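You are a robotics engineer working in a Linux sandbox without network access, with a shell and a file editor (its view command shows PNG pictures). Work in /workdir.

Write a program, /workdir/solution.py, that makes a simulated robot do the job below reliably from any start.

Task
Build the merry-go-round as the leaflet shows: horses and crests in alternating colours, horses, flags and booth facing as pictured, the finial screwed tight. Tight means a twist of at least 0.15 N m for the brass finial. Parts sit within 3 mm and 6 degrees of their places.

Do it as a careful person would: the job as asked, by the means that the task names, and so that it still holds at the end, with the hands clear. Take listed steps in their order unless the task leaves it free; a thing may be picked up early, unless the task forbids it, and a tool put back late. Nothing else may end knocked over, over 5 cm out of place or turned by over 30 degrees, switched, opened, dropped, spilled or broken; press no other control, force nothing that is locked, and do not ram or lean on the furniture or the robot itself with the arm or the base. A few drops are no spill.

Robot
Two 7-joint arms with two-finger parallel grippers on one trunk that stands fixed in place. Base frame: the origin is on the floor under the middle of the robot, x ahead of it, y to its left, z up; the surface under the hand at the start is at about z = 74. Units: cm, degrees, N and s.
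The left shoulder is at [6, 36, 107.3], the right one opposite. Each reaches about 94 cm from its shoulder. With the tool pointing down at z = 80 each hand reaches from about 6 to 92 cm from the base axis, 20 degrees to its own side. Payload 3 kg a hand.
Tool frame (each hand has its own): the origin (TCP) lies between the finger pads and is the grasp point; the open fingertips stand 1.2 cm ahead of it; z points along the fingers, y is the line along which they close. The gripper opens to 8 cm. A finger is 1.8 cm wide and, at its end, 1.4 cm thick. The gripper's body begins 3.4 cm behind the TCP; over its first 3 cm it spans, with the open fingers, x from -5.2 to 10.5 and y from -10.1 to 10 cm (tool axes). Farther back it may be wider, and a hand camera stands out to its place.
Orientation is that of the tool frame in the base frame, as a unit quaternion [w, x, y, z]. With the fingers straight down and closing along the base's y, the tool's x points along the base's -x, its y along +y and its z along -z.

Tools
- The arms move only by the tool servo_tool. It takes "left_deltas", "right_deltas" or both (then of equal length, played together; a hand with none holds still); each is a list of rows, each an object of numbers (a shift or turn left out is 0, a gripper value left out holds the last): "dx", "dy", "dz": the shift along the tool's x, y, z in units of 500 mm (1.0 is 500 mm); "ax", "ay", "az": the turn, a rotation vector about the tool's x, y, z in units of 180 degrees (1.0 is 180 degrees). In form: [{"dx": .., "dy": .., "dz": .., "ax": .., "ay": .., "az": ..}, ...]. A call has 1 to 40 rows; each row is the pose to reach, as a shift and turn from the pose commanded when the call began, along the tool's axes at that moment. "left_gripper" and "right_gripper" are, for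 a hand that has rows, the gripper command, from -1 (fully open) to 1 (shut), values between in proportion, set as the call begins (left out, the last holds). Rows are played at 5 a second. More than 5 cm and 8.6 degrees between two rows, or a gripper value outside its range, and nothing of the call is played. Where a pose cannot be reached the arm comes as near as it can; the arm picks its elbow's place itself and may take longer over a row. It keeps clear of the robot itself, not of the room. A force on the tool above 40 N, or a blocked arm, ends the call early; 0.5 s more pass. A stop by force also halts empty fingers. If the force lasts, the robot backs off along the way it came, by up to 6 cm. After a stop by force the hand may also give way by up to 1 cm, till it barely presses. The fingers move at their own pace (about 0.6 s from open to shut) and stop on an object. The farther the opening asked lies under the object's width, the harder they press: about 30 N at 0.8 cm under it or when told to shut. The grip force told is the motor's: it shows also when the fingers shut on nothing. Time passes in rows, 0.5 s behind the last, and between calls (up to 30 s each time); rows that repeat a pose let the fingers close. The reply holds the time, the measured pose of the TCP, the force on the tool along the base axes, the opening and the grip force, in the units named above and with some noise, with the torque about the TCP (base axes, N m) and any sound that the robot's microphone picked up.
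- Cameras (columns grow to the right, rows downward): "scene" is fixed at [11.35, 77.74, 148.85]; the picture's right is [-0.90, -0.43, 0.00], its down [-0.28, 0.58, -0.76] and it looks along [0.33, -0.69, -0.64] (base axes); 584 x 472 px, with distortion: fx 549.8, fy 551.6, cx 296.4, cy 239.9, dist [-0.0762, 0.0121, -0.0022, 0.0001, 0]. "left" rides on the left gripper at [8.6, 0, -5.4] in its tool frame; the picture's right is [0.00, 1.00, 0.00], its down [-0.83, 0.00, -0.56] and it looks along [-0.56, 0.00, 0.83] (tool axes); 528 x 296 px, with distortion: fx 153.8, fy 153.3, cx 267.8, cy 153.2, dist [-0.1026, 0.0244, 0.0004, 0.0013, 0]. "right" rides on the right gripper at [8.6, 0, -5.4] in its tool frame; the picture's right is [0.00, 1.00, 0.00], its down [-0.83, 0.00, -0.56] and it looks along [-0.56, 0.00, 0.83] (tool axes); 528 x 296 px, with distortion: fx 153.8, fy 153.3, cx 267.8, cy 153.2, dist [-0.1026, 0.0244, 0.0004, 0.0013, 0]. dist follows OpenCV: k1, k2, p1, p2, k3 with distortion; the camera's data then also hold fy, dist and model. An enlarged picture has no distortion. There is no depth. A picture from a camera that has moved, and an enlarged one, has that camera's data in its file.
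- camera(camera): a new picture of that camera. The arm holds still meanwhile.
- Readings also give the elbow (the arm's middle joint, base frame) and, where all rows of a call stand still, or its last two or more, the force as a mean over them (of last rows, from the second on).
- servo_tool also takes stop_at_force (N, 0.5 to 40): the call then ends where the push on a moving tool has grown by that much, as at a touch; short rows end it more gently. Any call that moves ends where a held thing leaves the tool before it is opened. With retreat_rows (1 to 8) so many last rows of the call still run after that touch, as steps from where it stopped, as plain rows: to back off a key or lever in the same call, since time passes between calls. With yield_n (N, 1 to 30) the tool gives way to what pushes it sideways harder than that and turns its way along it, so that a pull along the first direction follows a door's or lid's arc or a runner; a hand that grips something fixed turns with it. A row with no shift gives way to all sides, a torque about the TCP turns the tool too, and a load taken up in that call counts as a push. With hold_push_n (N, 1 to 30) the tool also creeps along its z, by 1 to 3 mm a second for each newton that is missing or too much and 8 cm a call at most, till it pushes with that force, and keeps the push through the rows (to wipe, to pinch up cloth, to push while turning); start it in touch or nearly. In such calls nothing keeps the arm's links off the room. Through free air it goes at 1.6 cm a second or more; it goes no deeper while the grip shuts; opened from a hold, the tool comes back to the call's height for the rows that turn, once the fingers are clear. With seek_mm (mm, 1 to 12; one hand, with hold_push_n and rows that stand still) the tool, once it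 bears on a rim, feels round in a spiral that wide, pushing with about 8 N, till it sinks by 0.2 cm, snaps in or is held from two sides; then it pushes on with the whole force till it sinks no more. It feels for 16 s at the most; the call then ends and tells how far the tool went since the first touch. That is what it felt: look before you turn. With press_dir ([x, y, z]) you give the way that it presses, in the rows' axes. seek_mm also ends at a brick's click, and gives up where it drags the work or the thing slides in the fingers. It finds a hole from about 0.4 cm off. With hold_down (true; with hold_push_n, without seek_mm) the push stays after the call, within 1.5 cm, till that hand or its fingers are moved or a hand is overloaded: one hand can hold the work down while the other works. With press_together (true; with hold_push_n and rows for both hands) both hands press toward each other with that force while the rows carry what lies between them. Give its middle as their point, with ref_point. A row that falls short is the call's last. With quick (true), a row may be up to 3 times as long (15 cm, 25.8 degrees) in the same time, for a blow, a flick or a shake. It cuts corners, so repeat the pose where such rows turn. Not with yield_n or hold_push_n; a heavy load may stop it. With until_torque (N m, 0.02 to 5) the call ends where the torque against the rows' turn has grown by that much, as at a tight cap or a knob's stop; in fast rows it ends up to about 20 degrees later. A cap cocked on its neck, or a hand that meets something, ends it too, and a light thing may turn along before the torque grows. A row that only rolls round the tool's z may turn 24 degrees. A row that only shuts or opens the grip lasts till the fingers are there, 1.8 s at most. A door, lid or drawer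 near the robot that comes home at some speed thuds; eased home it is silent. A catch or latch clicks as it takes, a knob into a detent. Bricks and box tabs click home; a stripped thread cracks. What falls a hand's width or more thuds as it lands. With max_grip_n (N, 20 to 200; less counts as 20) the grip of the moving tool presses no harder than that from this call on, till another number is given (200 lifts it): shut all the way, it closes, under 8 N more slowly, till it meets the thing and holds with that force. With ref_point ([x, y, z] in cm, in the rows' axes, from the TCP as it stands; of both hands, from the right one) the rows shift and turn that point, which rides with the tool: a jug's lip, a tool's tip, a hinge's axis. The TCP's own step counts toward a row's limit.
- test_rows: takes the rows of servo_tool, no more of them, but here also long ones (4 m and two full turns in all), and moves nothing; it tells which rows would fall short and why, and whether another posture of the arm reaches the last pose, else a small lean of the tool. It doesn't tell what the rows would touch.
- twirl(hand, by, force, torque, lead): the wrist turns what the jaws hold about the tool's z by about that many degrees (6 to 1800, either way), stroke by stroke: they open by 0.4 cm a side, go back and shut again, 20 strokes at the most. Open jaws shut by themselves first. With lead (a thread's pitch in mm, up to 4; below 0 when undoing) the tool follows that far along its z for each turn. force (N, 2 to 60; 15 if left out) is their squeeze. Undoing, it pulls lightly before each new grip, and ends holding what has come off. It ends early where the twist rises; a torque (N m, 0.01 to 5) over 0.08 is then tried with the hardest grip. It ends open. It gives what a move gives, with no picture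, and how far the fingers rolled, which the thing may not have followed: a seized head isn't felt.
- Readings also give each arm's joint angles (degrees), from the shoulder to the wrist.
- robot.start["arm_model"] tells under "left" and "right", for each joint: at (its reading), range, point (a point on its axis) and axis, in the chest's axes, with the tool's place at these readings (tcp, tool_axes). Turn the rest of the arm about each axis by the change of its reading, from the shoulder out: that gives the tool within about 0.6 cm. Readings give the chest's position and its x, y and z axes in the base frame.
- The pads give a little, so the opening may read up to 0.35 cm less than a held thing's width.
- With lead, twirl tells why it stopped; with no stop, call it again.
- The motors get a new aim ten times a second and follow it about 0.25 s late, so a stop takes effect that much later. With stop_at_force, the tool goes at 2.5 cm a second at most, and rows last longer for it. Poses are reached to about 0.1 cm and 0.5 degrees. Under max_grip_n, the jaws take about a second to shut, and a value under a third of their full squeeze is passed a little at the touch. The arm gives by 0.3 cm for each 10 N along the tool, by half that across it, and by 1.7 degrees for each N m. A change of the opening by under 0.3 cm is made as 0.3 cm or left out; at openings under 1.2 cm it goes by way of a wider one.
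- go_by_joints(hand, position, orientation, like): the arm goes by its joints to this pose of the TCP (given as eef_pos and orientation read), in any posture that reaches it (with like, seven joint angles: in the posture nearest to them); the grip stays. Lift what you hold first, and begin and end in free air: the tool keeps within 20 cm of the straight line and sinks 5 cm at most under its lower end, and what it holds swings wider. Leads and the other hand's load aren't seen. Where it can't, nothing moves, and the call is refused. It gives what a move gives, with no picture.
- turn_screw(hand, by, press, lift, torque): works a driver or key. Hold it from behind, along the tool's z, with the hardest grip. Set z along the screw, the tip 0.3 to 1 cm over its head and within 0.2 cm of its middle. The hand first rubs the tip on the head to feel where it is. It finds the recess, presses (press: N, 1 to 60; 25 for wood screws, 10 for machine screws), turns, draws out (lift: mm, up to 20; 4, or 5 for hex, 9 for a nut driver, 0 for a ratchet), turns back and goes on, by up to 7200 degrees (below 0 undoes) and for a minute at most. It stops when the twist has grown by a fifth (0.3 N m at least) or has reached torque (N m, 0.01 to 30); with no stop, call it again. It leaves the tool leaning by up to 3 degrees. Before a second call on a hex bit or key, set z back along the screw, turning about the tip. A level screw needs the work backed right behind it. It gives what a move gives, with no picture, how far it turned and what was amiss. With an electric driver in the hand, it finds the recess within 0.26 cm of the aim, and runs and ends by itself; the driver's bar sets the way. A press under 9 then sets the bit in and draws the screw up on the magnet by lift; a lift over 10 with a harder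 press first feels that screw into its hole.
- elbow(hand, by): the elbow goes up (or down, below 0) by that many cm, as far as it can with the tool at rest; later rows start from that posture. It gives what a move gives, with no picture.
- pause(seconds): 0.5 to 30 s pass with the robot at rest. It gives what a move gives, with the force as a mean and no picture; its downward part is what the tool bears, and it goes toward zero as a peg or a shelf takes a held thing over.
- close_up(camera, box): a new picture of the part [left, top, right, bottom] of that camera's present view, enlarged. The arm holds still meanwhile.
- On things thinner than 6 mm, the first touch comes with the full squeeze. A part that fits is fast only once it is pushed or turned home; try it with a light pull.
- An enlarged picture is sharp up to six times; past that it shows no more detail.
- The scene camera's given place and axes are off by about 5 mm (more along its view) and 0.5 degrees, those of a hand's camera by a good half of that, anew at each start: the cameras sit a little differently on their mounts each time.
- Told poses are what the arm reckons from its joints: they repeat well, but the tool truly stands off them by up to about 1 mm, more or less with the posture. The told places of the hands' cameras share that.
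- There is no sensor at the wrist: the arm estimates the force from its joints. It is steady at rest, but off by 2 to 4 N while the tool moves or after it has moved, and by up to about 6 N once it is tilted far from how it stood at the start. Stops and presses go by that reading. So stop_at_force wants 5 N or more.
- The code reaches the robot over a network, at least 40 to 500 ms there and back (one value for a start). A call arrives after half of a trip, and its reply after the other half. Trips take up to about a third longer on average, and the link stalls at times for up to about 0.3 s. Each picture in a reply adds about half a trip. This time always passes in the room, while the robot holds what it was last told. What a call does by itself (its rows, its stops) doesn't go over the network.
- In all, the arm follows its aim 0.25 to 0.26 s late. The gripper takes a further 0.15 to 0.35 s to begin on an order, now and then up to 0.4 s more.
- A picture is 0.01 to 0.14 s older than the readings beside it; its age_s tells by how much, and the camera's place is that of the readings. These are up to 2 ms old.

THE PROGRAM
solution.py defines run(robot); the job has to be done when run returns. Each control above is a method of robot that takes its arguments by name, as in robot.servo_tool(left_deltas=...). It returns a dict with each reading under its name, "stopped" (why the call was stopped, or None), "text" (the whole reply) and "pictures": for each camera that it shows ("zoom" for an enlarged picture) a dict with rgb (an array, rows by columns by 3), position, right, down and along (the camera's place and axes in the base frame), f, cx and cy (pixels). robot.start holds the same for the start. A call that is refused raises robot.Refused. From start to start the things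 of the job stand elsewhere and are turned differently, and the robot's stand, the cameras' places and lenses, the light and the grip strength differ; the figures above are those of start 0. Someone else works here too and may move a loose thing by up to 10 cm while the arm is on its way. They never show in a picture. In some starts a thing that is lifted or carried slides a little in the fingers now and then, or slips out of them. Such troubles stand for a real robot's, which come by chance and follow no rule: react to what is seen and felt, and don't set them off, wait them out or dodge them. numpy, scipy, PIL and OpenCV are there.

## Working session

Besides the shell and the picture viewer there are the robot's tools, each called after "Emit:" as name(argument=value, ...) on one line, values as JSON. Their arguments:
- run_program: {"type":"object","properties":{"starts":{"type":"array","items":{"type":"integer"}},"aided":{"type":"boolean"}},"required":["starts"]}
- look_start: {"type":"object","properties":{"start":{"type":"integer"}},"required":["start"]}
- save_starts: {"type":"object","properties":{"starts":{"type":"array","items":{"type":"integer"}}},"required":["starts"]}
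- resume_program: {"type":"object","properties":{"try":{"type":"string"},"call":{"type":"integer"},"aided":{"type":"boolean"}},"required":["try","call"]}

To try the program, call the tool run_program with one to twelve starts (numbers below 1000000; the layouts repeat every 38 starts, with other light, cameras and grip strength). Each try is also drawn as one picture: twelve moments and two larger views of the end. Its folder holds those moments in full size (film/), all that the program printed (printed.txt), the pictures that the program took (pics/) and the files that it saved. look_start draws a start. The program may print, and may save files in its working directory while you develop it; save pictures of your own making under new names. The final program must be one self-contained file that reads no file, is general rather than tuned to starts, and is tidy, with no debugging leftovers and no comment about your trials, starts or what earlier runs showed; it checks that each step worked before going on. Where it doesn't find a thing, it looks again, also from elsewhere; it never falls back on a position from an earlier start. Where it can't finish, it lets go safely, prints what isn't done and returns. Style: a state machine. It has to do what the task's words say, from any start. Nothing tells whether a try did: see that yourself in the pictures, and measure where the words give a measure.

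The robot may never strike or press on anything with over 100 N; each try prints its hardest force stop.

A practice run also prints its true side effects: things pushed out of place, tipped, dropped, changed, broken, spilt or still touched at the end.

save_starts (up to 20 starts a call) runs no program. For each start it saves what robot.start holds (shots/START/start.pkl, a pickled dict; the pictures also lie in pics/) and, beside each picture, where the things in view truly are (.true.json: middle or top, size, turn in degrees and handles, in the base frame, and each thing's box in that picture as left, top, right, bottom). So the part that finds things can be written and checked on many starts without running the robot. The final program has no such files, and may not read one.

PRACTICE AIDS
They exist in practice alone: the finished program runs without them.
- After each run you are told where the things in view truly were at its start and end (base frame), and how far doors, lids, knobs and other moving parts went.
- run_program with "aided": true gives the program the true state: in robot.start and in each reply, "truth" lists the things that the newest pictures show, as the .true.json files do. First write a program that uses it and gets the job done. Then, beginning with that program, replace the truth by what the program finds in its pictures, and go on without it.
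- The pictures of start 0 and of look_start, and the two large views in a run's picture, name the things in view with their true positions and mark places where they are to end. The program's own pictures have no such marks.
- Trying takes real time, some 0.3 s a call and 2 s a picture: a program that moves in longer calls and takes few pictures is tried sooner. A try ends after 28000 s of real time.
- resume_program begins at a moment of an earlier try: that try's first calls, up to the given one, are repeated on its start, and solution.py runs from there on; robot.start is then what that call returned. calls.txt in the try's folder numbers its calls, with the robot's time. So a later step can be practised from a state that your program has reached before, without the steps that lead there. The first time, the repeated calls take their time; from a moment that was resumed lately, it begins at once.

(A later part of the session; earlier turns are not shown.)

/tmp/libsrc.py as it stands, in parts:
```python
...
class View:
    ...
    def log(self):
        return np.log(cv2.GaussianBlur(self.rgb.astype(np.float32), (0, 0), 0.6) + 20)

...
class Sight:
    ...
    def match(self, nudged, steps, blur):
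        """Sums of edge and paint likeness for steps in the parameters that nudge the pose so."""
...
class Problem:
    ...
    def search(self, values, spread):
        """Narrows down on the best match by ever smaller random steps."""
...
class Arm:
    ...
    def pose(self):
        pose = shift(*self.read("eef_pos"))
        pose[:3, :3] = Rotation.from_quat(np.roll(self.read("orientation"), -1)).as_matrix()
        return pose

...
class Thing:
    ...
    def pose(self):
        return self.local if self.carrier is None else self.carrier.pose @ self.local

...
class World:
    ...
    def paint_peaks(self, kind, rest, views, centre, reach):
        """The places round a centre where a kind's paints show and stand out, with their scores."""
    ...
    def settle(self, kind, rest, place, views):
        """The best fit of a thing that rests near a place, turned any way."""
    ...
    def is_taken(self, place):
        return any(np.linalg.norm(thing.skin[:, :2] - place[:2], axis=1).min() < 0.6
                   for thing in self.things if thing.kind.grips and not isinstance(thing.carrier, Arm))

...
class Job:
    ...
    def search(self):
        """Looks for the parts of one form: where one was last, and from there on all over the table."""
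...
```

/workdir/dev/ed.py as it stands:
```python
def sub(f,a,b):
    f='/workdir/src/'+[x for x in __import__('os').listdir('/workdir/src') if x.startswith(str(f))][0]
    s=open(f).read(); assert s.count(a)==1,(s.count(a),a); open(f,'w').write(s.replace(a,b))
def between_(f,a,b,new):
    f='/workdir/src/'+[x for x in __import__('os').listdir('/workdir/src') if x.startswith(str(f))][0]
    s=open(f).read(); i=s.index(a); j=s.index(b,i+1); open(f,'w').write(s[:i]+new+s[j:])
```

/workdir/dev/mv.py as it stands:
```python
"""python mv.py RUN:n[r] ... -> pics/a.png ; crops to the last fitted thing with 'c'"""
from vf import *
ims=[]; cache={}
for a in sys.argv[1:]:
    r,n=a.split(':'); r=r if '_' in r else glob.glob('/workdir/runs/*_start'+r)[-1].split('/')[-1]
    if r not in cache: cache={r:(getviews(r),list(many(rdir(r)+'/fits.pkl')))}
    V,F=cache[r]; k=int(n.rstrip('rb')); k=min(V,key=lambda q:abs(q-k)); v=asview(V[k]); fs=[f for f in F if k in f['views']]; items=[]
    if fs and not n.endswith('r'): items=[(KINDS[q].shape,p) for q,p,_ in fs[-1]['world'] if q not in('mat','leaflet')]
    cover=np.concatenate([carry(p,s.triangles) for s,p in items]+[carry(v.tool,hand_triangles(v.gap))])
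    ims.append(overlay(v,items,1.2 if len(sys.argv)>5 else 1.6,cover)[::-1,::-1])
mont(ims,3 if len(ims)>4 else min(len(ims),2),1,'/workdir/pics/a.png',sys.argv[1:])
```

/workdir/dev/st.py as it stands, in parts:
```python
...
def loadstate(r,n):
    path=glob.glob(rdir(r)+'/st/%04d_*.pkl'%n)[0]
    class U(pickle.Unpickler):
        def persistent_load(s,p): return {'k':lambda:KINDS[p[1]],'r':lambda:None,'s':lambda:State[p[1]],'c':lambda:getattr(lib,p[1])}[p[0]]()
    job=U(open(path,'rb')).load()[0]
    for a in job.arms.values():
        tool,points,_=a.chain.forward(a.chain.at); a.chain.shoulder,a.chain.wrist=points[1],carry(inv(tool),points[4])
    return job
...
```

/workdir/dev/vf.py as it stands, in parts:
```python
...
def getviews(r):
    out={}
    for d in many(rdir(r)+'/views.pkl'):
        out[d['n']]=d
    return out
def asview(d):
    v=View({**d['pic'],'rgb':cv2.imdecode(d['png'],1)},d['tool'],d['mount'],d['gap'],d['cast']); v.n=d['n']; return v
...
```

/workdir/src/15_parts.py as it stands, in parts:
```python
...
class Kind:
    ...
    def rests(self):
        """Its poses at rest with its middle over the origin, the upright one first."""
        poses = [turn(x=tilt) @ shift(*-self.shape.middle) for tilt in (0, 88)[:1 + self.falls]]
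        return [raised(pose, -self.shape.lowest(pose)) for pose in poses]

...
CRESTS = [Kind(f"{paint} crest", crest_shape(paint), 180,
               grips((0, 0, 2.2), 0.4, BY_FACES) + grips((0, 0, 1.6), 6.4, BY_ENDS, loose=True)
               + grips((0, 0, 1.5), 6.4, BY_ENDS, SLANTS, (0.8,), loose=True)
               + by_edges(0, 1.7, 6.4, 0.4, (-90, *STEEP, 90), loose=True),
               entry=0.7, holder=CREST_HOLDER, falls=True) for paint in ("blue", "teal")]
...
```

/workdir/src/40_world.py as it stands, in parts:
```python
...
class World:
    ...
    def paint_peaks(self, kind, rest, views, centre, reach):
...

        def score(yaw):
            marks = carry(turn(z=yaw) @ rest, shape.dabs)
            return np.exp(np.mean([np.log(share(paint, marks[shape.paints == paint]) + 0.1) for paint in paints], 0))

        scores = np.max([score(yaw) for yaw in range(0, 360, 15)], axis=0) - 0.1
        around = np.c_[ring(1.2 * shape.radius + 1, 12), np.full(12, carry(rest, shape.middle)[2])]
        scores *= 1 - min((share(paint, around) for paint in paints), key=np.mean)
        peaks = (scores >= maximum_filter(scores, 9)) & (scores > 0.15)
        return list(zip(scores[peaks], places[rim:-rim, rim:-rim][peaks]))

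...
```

```bash
cd /workdir; grep -l 'left the tool' runs/*/log.txt; for f in runs/02[5-7]*/log.txt; do grep -HE 'fit .* s0.40' $f | awk '{print}' | python3 -c "
import sys,re
for l in sys.stdin:
    m=re.search(r'runs/(.*?)/.*fit (.*?) +v\[(.*?)\] s\S+ e (\S+) p (\S+) n +\d+( BAD)? d \[(.*?)\]',l)
    if m:
        d=[float(x) for x in m[7].split()]
        if max(map(abs,d[:3]))>0.25 or max(map(abs,d[3:]))>3: print(m[1][2:],m[2],m[3],m[4],m[6] or '',' '.join('%.1f'%x for x in d))
"; done; awk '/^APPROACH.*platform/{f=1} f' runs/027_start97/log.txt | grep -v CANT | cut -c1-200 | head -40
```

```text
runs/027_start97/log.txt
5_start20 upper deck 304 0.85  0.0 -0.0 0.7 -0.1 0.0 0.1
7_start78 teal crest 600 0.85  -0.3 0.0 0.1 -0.5 -0.2 -0.1
7_start78 flag 848 0.75  -0.2 0.0 0.2 0.0 3.5 -0.1
7_start81 booth 1661 0.32  BAD -1.1 0.0 0.3 -0.4 -14.0 2.2
7_start86 canopy 694 0.63  0.0 0.0 0.4 -0.1 0.9 -3.7
7_start90 platform 100 0.86  0.0 0.0 0.9 0.1 -0.0 0.1
7_start90 column 276 0.83  -0.2 -0.0 0.3 -0.6 0.3 0.0
7_start98 brown horse 133 0.93  0.1 0.0 0.8 0.0 0.0 -0.3
7_start98 column 594 0.87  0.3 0.0 1.4 -0.2 1.2 -0.2
APPROACH call 130 real 392 platform left seat at [76.49 40.81 75.75] yaws -6 -0 leans 0 0 cost 3.61 None
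  #132 servo_tool l rows 19 t 205 pos [76.47 40.79 82.74] F [1.  0.3 2.3] gap 5.58 gf 0.0 J [-33  53  37  87 -37  53  10]  
    fit platform    v[133] s0.60 e 0.90 p 0.95 n  687 d [ 0.07 -0.06 -0.01 -0.24  0.47  0.06]  0.2s
GRASP call 133 real 398
  #134 servo_tool l rows 17 t 209 pos [76.58 40.76 76.76] F [-0.1  2.   1.6] gap 5.58 gf 0.0 J [-30  59  33  83 -39  50  11]  
    fit platform    v[135] s0.20 e 0.89 p 0.95 n  717 d [-0.   -0.03  0.02  0.02  0.01 -0.03]  0.2s
  #136 servo_tool l rows 3 t 212 pos [76.59 40.75 76.76] F [0.2 2.4 0.9] gap 3.5 gf 36.1 J [-30  59  33  83 -38  50  10]  
LIFT call 136 real 404
  #137 servo_tool l rows 7 t 214 pos [76.58 40.71 77.94] F [ 0.6  1.3 -1.8] gap 3.5 gf 35.9 J [-30  58  34  84 -38  50  10]  
  #138 servo_tool l rows 5 t 215 pos [76.59 40.75 79.75] F [ 2.  -0.3 -3.4] gap 3.5 gf 35.5 J [-31  56  34  85 -37  52  10]  
    fit platform    v[139] s0.08 e 0.87 p 0.95 n  742 d [-0.01  0.01 -0.   -0.18 -0.12  0.17]  0.2s
CARRY call 139 real 409
  #141 servo_tool l rows 14 t 217 pos [76.58 40.73 87.06] F [ 0.4 -0.6  0.2] gap 0.0 gf 27.4 J [-34  49  38  86 -34  57   9] STOP stopped in row 4 (left hand): the held thing left the tool; the comman
  NO ROUTE left [ 67.2  -16.38  87.86] yaw 0 tilt 1
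  #143 servo_tool l rows 14 t 221 pos [61.14 15.59 92.89] F [1.  1.5 0.2] gap 0.0 gf 26.5 J [-27  26  50 117 -26  49  38]  
  #146 servo_tool l rows 13 t 225 pos [ 61.16 -16.37  92.84] F [0.2 1.3 0.7] gap 0.0 gf 27.0 J [ 19  56  40  65 -34  71  58]  
    fit plinth      v[144, 147] s0.20 e 0.73 p 0.98 n  331 d [-0.06  0.05  0.01  0.16 -0.3   0.03]  0.2s
PUT_BACK call 147 real 417
  #148 servo_tool l rows 3 t 227 pos [ 61.18 -16.35  92.83] F [0.6 1.1 1.1] gap 4.5 gf 0.1 J [ 19  56  40  65 -34  71  58]  
SEARCH call 148 real 418
  #150 servo_tool l rows 26 t 234 pos [ 47.92  50.05 101.94] F [1.  0.3 1.4] gap 4.5 gf 0.0 J [-47 -16  28 142  10  52 -26]  
  #152 servo_tool r rows 14 t 237 pos [ 50.16 -29.39  97.35] F [ 1.1 -0.7  0.9] gap 8.0 gf 0.0 J [ 13 -12  -6 150  10  35 -51]  
  #156 servo_tool r rows 11 t 241 pos [ 40.94 -16.37  97.4 ] F [ 0.  -0.1 -0.2] gap 8.0 gf 0.0 J [  8 -24  26 161   5  28  28]  
  #160 servo_tool r rows 11 t 244 pos [50.15 -3.25 97.38] F [-1.3 -0.5 -1.8] gap 8.0 gf 0.1 J [ -4  10  44 124 -22  50 104]  
  #168 servo_tool r rows 17 t 251 pos [62.98 -5.99 96.69] F [-0.6  0.8  0.1] gap 8.0 gf 0.1 J [ 58  26 -34 103  18  56 116]  
    fit platform    v[153, 154, 157, 158, 161, 162, 169, 170] s0.60 e 0.20 p 0.26 n  965 BAD d [-0.43 -0.78  0.   -0.63 -0.79  0.36]  0.8s
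  gather platform 0/1 5s
  #172 servo_tool r rows 25 t 263 pos [ 49.41 -42.34  97.29] F [ 0.3  1.1 -0.4] gap 8.0 gf 0.1 J [ 48 -23 -60 150 -18  39 -47]  
  #176 servo_tool r rows 11 t 267 pos [ 40.31 -29.27  97.42] F [-0.1 -0.2 -1. ] gap 8.0 gf 0.0 J [ 25 -34 -18 170 -24  31  28]  
  #180 servo_tool r rows 11 t 270 pos [ 49.5  -16.22  97.34] F [-1.9  1.5  0.3] gap 8.0 gf 0.0 J [ 24  -5   3 141 -14  43  87]  
  #184 servo_tool r rows 13 t 274 pos [ 56.38 -29.34  94.63] F [-2.4  0.6  0. ] gap 8.0 gf 0.0 J [ 16   9  -9 125   3  58   5]  
  gather platform 0/1 5s
  #188 servo_tool r rows 13 t 284 pos [ 49.45 -13.4   97.35] F [ 0.6 -1.5 -1. ] gap 8.0 gf 0.0 J [ 26  -5   1 144   7  33 -29]  
  #192 servo_tool r rows 11 t 287 pos [40.3  -0.25 97.44] F [ 0.7  0.  -0.6] gap 8.0 gf 0.1 J [ 27  -5  21 142 -16  34  61]  
  #196 servo_tool r rows 11 t 291 pos [49.44 12.75 97.32] F [-1.8  0.2  0.1] gap 8.0 gf 0.1 J [ 38  25  15  99 -19  60 111]  
  #200 servo_tool r rows 13 t 295 pos [56.34 -0.37 94.64] F [-1.9  0.3  1.4] gap 8.0 gf 0.1 J [ 14  26  22 102  -3  64  37]  
  gather platform 0/1 6s
  #204 servo_tool r rows 23 t 306 pos [ 49.47 -67.4   97.37] F [-1.6  1.2 -0.7] gap 8.0 gf 0.0 J [-24   5 -15 128  15  48 -98]  
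  #208 servo_tool r rows 11 t 310 pos [ 40.27 -54.3   97.43] F [-0.4  1.3 -0.5] gap 8.0 gf 0.0 J [-28 -24  -1 163  13  29 -40]  
  #212 servo_tool r rows 11 t 314 pos [ 49.46 -41.24  97.38] F [-2.1  0.8 -2.1] gap 8.0 gf 0.0 J [-40 -16  36 152   4  34  42]  
```

```bash
cd /workdir; for r in 78 81 84 85 86 90 92 96; do echo -n "$r: "; awk '/^APPROACH.*finial.*seat/{f=1} /^APPROACH.*booth/{exit} f' runs/027_start$r/log.txt | python3 -c "
import sys,re
o=[];st=''
for l in sys.stdin:
    if re.match('[A-Z_]+ call',l): st=l.split()[0]; o.append('|') if st=='SCREW' else 0
    m=re.search(r'rows (\d+).*gf (\S+) J \[(.*?)\] ?(STOP stopped in row \d+)?',l)
    if m and st=='SCREW': o.append(m[3].split()[-1]+('S'+m[4].split()[-1] if m[4] else '')); gf=m[2]
    if 'ribs' in l: o.append('r'+l.split()[1])
print('gf',gf,' '.join(o)[-150:])
"; done; grep -m2 'STOP.*torque' runs/027_start85/log.txt | cut -c100-500; ls runs/027_start85; head -c 1500 runs/027_start85/calls.txt | tail -c 400
```

```text
78: gf 24.2 | 14 87 | 16 88 | 17 89 | 18 89 | 18 90 | 17 89 | 17 89 93 r0.0 | 18 90 94 r0.0 | 17 89 92 r0.0 | 17 90 93 r3.8 | 17 88 92 r3.8 90
81: gf 29.2 | 11 85 | 16 89 | 16 89 | 16 89 | 15 89 | 16 88 | 16 90 93 r0.0 | 17 89 92 r0.0 | 17 89 92 r0.0 | 16 90 94 r4.2 | 16 89 93 r4.0 90
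84: gf 20.5 | 12 84 | 17 89 | 17 88 | 18 89 | 17 90 | 17 88 | 18 90 | 17 88 92 r0.0 | 18 90 93 r0.0 | -91S7 | 3 74 78 r3.8 76
85: gf 35.9 | 13 84 | 18 89 | 17 89 | 17 89 | 17 89 | 17 89 | 17 88 92 r0.0 | 17 89 92 r0.0 | 19 89 93 r0.0 | -70S11 | -132S4 -134
86: gf 25.7 | 13 85 | 17 88 | 5S20 | 11 82 | 17 89 | 18 89 | 18 89 93 r0.0 | 18 90 94 r0.0 | 17 88 93 r0.0 | 17 89 93 r4.5 | -106S5 -108
90: gf 24.0 | 11 87 | 14 89 | 13 88 | 14 90 | 13 89 | 14 89 | 14 89 93 r0.0 | 14 89 93 r0.0 | 13 88 92 r0.0 | 14 90 94 r4.5 | 13 88 92 r4.8 90
92: gf 34.4 | 15 86 | 18 89 | 18 89 | 18 89 | 18 90 | 18 89 | 17 89 92 r0.0 | 18 90 93 r0.0 | 17 89 92 r0.0 | 17 89 92 r3.2 | 18 90 93 r3.8 91
96: gf 25.4 | 12 83 | 16 89 | 16 88 | 18 89 | 18 89 | 18 89 | 17 88 | 18 90 94 r0.0 | 17 89 93 r0.0 | 18 89 93 r4.0 | -54S12 -56
  34  10  95  -7  51 -70] STOP stopped in row 11 (right hand): the torque grew by the amount asked; the commanded pose is now the measured one right joints allow a turn about the tool's z of: [220.0, -160.0] stopped in row 11 (right hand): the torque grew by the amount asked; the commanded pose is now the measured one
17   36   23   95  -17   52 -132] STOP stopped in row 4 (right hand): the torque grew by the amount asked; the commanded pose is now the measured one right joints allow a turn about the tool's z of: [290.0, -90.0] stopped in row 4 (right hand): the torque grew by the amount asked; the commanded pose is now the measured one
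calls.txt
film
film.png
fits.pkl
log.txt
pics
printed.txt
solution.py
st
views.pkl
e_up
58 63.0 s camera
59 93.1 s test_rows
60 95.9 s servo_tool
61 100.7 s go_by_joints
62 100.8 s test_rows
63 106.2 s servo_tool
64 106.2 s close_up
65 110.2 s servo_tool
66 110.3 s close_up
67 112.1 s servo_tool
68 114.0 s servo_tool
69 115.6 s servo_tool
70 115.7 s close_up
71 116.0 s test_rows
72 118.2 s servo_tool
73 118.2 s close_up
74 120.2 s servo_tool
75 120.2 s close_up
76 121.4 s servo_
```

```bash
cd /workdir; for x in 025_start20:304 027_start78:600 027_start78:848 027_start86:694 027_start90:100 027_start90:276 027_start98:133 027_start98:594; do r=${x%:*}; n=${x#*:}; echo -n "$x "; grep -B12 -m1 "v\[$n\] s0.40" runs/$r/log.txt | grep -E '^[A-Z_]+ call' | tail -1; done; awk '/v\[594\] s0.40/{f=1} f' runs/027_start98/log.txt | grep -v CANT | cut -c1-140 | head -24; cd dev; python mv.py 027_start97:$(grep -A1 -m1 'gather platform 1/1' <(awk '/^SEARCH call 148/{f=1} f' ../runs/027_start97/log.txt) >/dev/null; awk '/^SEARCH call 148/{f=1} f' ../runs/027_start97/log.txt | grep -m1 '^APPROACH' | awk '{print $3+4}') 027_start98:594 027_start98:604 027_start98:612
```

```text
025_start20:304 LIFT call 301 real 1038
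027_start78:600 LIFT call 597 real 1340
027_start78:848 LIFT call 845 real 1931
027_start86:694 ALIGN call 693 real 1485
027_start90:100 ALIGN call 99 real 428
027_start90:276 ALIGN call 275 real 759
027_start98:133 ALIGN call 132 real 448
027_start98:594 LIFT call 591 real 1295
    fit column      v[594] s0.40 e 0.87 p 0.94 n  245 d [ 0.29  0.01  1.39 -0.21  1.23 -0.23]  0.0s
PUT_BACK call 594 real 1302
  #595 servo_tool r rows 3 t 721 pos [ 53.72 -31.34  85.63] F [ 0.2 -0.4  1.2] gap 2.48 gf 0.2 J [-54  21  56 140 -34  32  -2]  
SEARCH call 595 real 1303
  #597 servo_tool r rows 12 t 725 pos [ 42.44 -44.57  97.34] F [-0.8 -0.1  1. ] gap 8.01 gf 0.0 J [-50 -28  36 158  36  47 -92]  
  NO ROUTE right [ 33.32 -31.49  97.38] yaw 0 tilt 14
  #601 servo_tool r rows 16 t 732 pos [ 42.51 -18.41  97.34] F [-1.6 -2.4  0.6] gap 8.01 gf 0.0 J [-45 -59  75 149  54  63  39]  
  #605 servo_tool r rows 13 t 737 pos [ 49.44 -31.45  94.66] F [-2.2  0.7  2.2] gap 8.01 gf 0.1 J [-82 -26  86 137  30  62 -18]  
  #609 servo_tool r rows 18 t 743 pos [ 55.3  -21.16  96.63] F [-1.9 -0.7  0.8] gap 8.01 gf 0.0 J [-80 -52  88 128  57  69  78]  
    fit column      v[598, 599, 602, 603, 606, 607, 610, 611] s0.60 e 0.51 p 0.65 n 1020 d [-0.26 -0.1  -0.05  0.91 -1.46 -0.6 ]  1.9s
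  gather column 0/0 0s
PLAN call 611 real 1322
APPROACH call 611 real 1323 column right seat at [ 53.2  -31.6   81.76] yaws -29 -0 leans 0 0 cost 2.92 [ -7.24 -14.58 -11.03 142.5   -3.5  
  #613 servo_tool r rows 19 t 751 pos [ 47.97 -49.96 102.04] F [-0.3 -0.2  1.3] gap 8.01 gf 0.1 J [-75 -25  55 142  25  56 -37]  
  #614 go_by_joints r rows 0 t 754 pos [ 48.05 -50.   102.04] F [-0.3 -0.6  1.6] gap 8.01 gf 0.1 J [ -8 -15 -11 142  -3  52 -16]  
  #616 servo_tool r rows 13 t 758 pos [ 53.25 -31.61  90.15] F [-1.5  0.   1.2] gap 3.53 gf 0.0 J [ -1   4   6 142  -1  34  35]  
    fit column      v[617] s0.60 e 0.48 p 0.73 n  426 d [-0.45  0.36 -0.11 -0.59 -2.03 -6.27]  0.4s
PLAN call 617 real 1331
APPROACH call 617 real 1331 column right seat at [ 52.71 -31.29  81.67] yaws 25 -0 leans 2 0 cost 2.50 None
  #619 servo_tool r rows 11 t 763 pos [ 52.48 -31.22  90.05] F [-1.7 -1.3  2.2] gap 3.53 gf 0.1 J [ -2   3   8 145  -3  31 -16]  
    fit column      v[620] s0.60 e 0.46 p 0.79 n  418 d [-0.06 -0.55 -0.06  1.33 -0.22  0.81]  0.5s
GRASP call 620 real 1335
  #621 servo_tool r rows 16 t 768 pos [ 52.52 -31.92  83.98] F [-1.  -1.6  1.8] gap 3.53 gf 0.0 J [ -3  12   7 145  -3  21 -18]  
    fit column      v[622] s0.20 e 0.36 p 0.66 n  315 BAD d [-0.31 -0.13 -0.09  0.27  0.04  0.06]  0.1s
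```

```bash
cd /workdir; cat > dev/q5.py <<'E'
import re,glob,sys,numpy as np,collections
D=collections.defaultdict(list)
for f in glob.glob('/workdir/runs/%s*/log.txt'%sys.argv[1]):
    st=''
    for l in open(f):
        if re.match('[A-Z_]+ call',l): st=l.split()[0]
        m=re.search(r'fit (.*?) +v\[(.*?)\] s(\S+) e (\S+) p (\S+) n +(\d+)',l)
        if m and st in sys.argv[2:] and m[3]!='0.40': D[m[1].split()[-1],st].append(float(m[4]))
for k in sorted({k for k,_ in D}):
    print('%-9s'%k,' | '.join('%s %s'%(s[:3],' '.join('%d'%(100*x) for x in np.percentile(D[k,s],[0,5,20,50]))) for s in sys.argv[2:] if D[k,s]))
E
python dev/q5.py 027 APPROACH GRASP LIFT ALIGN CHECK INSPECT
```

```text
booth     APP 60 69 75 83 | GRA 55 65 72 86 | LIF 32 57 69 83 | ALI 63 65 71 84 | CHE 70 72 80 87 | INS 70 71 77 80
canopy    APP 70 74 85 89 | GRA 65 68 79 86 | LIF 66 70 81 88 | ALI 36 61 78 84 | CHE 66 74 79 92 | INS 55 55 69 76
column    APP 46 48 48 52 | GRA 36 36 38 75 | LIF 45 60 82 86 | ALI 64 69 82 85 | CHE 74 78 80 86 | INS 56 62 71 79
crest     APP 65 75 81 87 | GRA 54 65 81 88 | LIF 68 76 83 92 | ALI 66 72 84 90 | CHE 72 77 85 92 | INS 55 64 70 78
deck      APP 73 78 85 88 | GRA 77 79 84 89 | LIF 71 77 86 88 | ALI 66 71 86 89 | CHE 63 69 84 90 | INS 56 56 72 77
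finial    APP 68 68 69 75 | GRA 66 66 67 71 | LIF 70 71 72 73 | ALI 64 65 79 83 | CHE 65 70 77 80 | INS 72 74 83 89
flag      APP 70 71 78 81 | GRA 56 61 65 73 | LIF 64 64 70 87 | ALI 64 64 74 86 | CHE 68 70 73 81 | INS 72 73 75 81
holder    ALI 56 57 62 67 | CHE 56 57 59 63
horse     APP 63 76 83 87 | GRA 65 70 77 88 | LIF 63 69 81 89 | ALI 38 69 81 89 | CHE 65 78 86 90 | INS 61 67 78 84
platform  APP 77 78 82 84 | GRA 73 78 83 85 | LIF 76 79 84 85 | ALI 37 70 77 82 | CHE 67 73 77 82 | INS 59 61 75 82
plinth    APP 82 82 83 86 | GRA 74 74 75 78 | LIF 74 74 76 78 | ALI 44 56 70 79 | CHE 48 62 70 79 | INS 52 57 62 68
```

```bash
cd /workdir; grep -A7 -m1 'gather blue crest' runs/027_start76/log.txt | cut -c1-110; grep -n 'fit leaflet' runs/027_start76/log.txt | cut -c1-90; cat dev/p4.py; grep -E '^(SURVEY|SEARCH)' runs/027_start76/log.txt | head -3
```

```text
  gather blue crest 5/6 15s
       teal crest [ 56.97 -24.88  76.2 ] yaw 93 tilt 0 
       blue crest [ 52.39 -25.17  76.22] yaw 93 tilt 1 
       teal crest [ 43.18 -25.71  76.26] yaw 94 tilt 0 
       blue crest [ 47.77 -25.44  76.26] yaw 93 tilt 0 
       teal crest [ 38.58 -25.98  76.28] yaw 93 tilt 1 
  gather flag 2/2 3s
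       flag [ 40.51 -46.39  78.24] yaw -87 tilt 0 
27:    fit leaflet     v[46, 50, 54, 58, 28, 32, 36, 40] s3.00 e 0.86 p 0.66 n  627 d [ 0.
from st import *
import os
def upto(r,kindname,skip=0):
    d=rdir(r); f=sorted(glob.glob(d+'/st/*_PLAN.pkl'))[0]; job=loadstate(r,int(os.path.basename(f)[:4])); W=job.world
    for s,l in zip(job.seats[-2:],FLAG_SEATS): s.local=l
    pl=job.plinth.thing
    if abs(wrap(yaw_of(pl.pose)+90))>15: pl.pose=standing(*pl.middle[:2],W.table,-90)@shift(*-PLINTH.shape.middle*(1,1,0))
    for a in job.arms.values(): a.aim=rest_pose(a); a.readings[a.name+'_joint angles']=rest_postures(a)[0]
    for seat in job.seats:
        if kindname in seat.kind.name:
            if skip==0: return job,seat
            skip-=1
        th=sorted([x for x in W.all_of(seat.kind) if x.carrier is None],key=lambda t:t.middle[0])
        x=th[0] if th else W.add(seat.kind,seat.pose); x.pose=seat.pose; x.pass_to(seat.base.thing); seat.thing=x
def desc(t): return 'y%.0f l%.0f'%(wrap(yaw_of(t)-180),np.degrees(np.arcsin(np.clip(t[2,0],-1,1))))
if __name__=='__main__':
    job,seat=upto('026_start46','booth'); P=Planner(job.world,job.arms.values(),[]); th=job.free(seat.kind)[0]
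    print(th.pose[:3,2],[(t.kind.name,(t.middle-th.middle).round(1)) for t in job.world.things if norm(t.middle-th.middle)<10])
    for g in BOOTH.grips:
        p=th.pose@g.pose
        if is_workable(p): print(desc(p),g.width,'%.2f'%P.spare(P.room_without(),p,g.width+2),why(job,None,p,g.width+2)[-1:],end=' | ')
    a=job.arms['right']; T,pts,ax=a.chain.forward(a.joints); print('\n',pts,carry(inv(T),pts[4:]))
    for j4 in (6,20,30,50,150,160,165,170,174):
        j=a.joints.copy(); j[3]=j4; T,pts,ax=a.chain.forward(j); print(j4,'%.1f'%norm(pts[5]-pts[1]),end='; ')
    for sk in (0,1,2):
        job,seat=upto('026_start54','teal',sk); P=Planner(job.world,job.arms.values(),[])
        print('\n',sk,[(desc(m.pick),desc(m.place),m.thing.middle[0].round(),round(t,1),[round(P.strain(m,a.chain,Path([rest_pose(a)],[p])),1) for a in job.arms.values() for p in P.postures(a)[:1]]) for m,t in P.options(job.free(seat.kind),[(seat,0)])])
SURVEY call 24 real 27
SEARCH call 58 real 342
SEARCH call 519 real 1265
```

```bash
cd /workdir/dev; python mv.py 027_start76:27 027_start76:28 027_start76:31 027_start76:35 027_start76:39 027_start76:40; grep -E 'gather|^       ' ../runs/027_start76/log.txt | grep -A1 -E 'mat|plinth' | head -9 | cut -c1-80
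```

```text
  gather plinth 1/1 1s
       plinth [48.72 -7.85 76.89] yaw 80 tilt 0 
  gather mat 1/1 2s
       mat [48.79 21.89 74.27] yaw 90 tilt 1 
  gather platform 1/1 2s
--
  gather mat 1/1 2s
       mat [ 45.85 -35.18  74.38] yaw -87 tilt 1 
  gather upper deck 1/1 3s
```

View /workdir/pics/a.png

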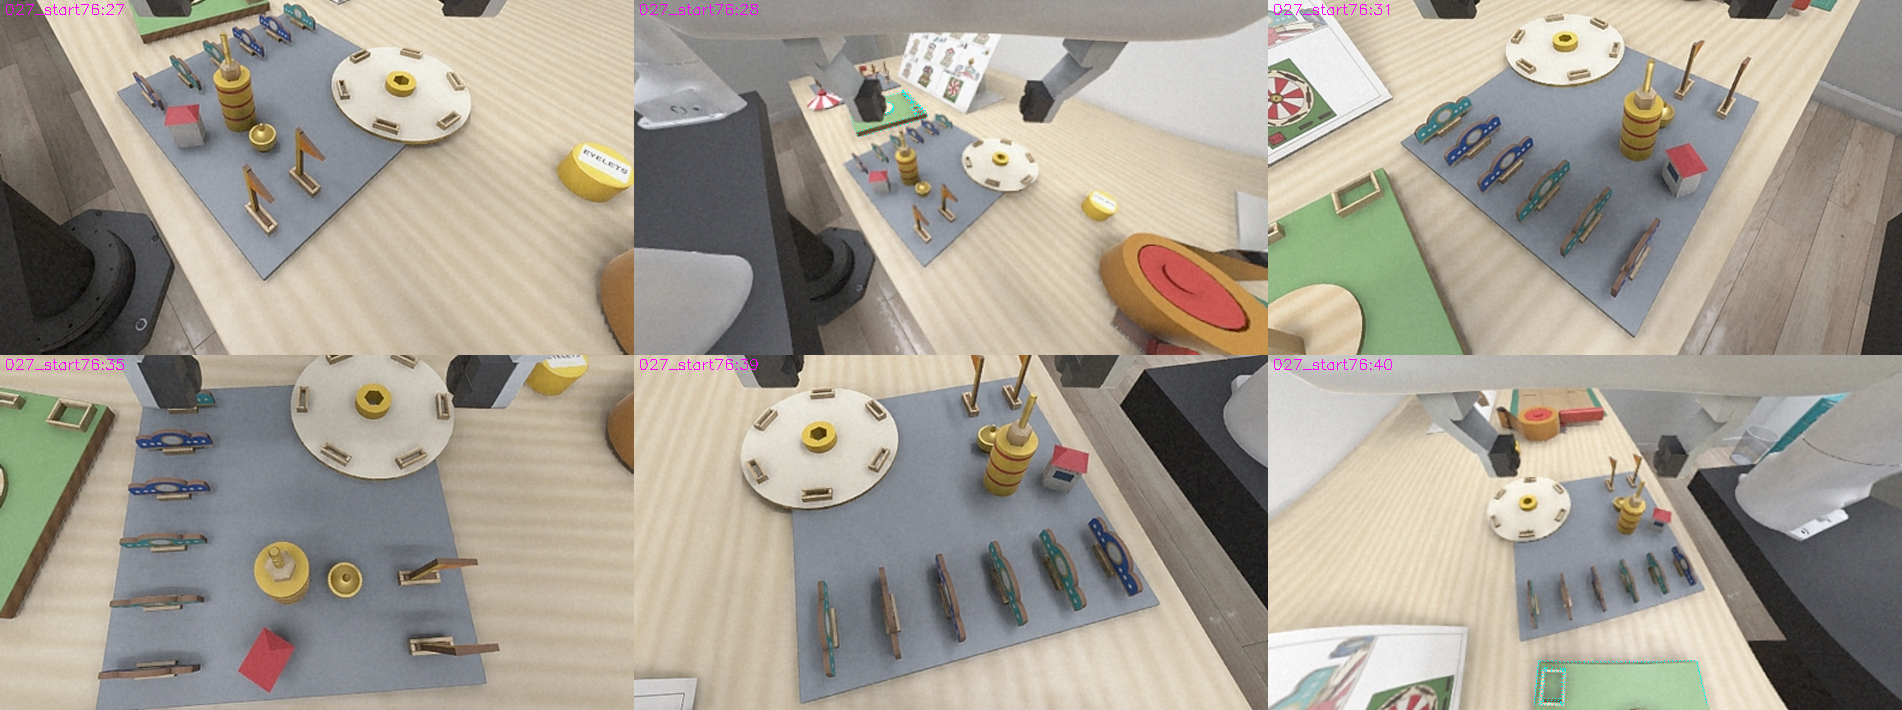

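```bash
cd /workdir/dev; python - <<'E'
from ed import *
sub(40,"(scores > 0.15)","(scores > 0.05)")
E
cat > q6.py <<'E'
from st import *
job=loadstate('027_start76',58); W=job.world; V=getviews('027_start76'); vs=[asview(V[n]) for n in V if 24<n<42]
c=job.missing[0][1]
for rest in CRESTS[0].rests():
    pk=sorted(W.paint_peaks(CRESTS[0],rest,vs,c,25),key=lambda p:-p[0]); print([(round(s,2),p.round()) for s,p in pk if not W.is_taken(p)][:5])
f=W.settle(CRESTS[0],CRESTS[0].rests()[0],np.array([34,-26.2]),vs); print(f.edges,f.paint,f.merit,f.pose[:3,3])
E
python q6.py
```

```text
[(np.float64(0.34), array([ 51., -27.])), (np.float64(0.31), array([ 50., -25.])), (np.float64(0.31), array([ 50., -24.])), (np.float64(0.26), array([ 47., -29.])), (np.float64(0.21), array([ 46., -23.]))]
[(np.float64(0.28), array([ 54., -22.])), (np.float64(0.26), array([ 51., -27.])), (np.float64(0.26), array([ 51., -23.])), (np.float64(0.22), array([ 47., -28.])), (np.float64(0.2), array([ 48., -30.]))]
0.8145040377099311 0.3483771 0.9698517567416197 [ 34.   -26.26  74.71]
```

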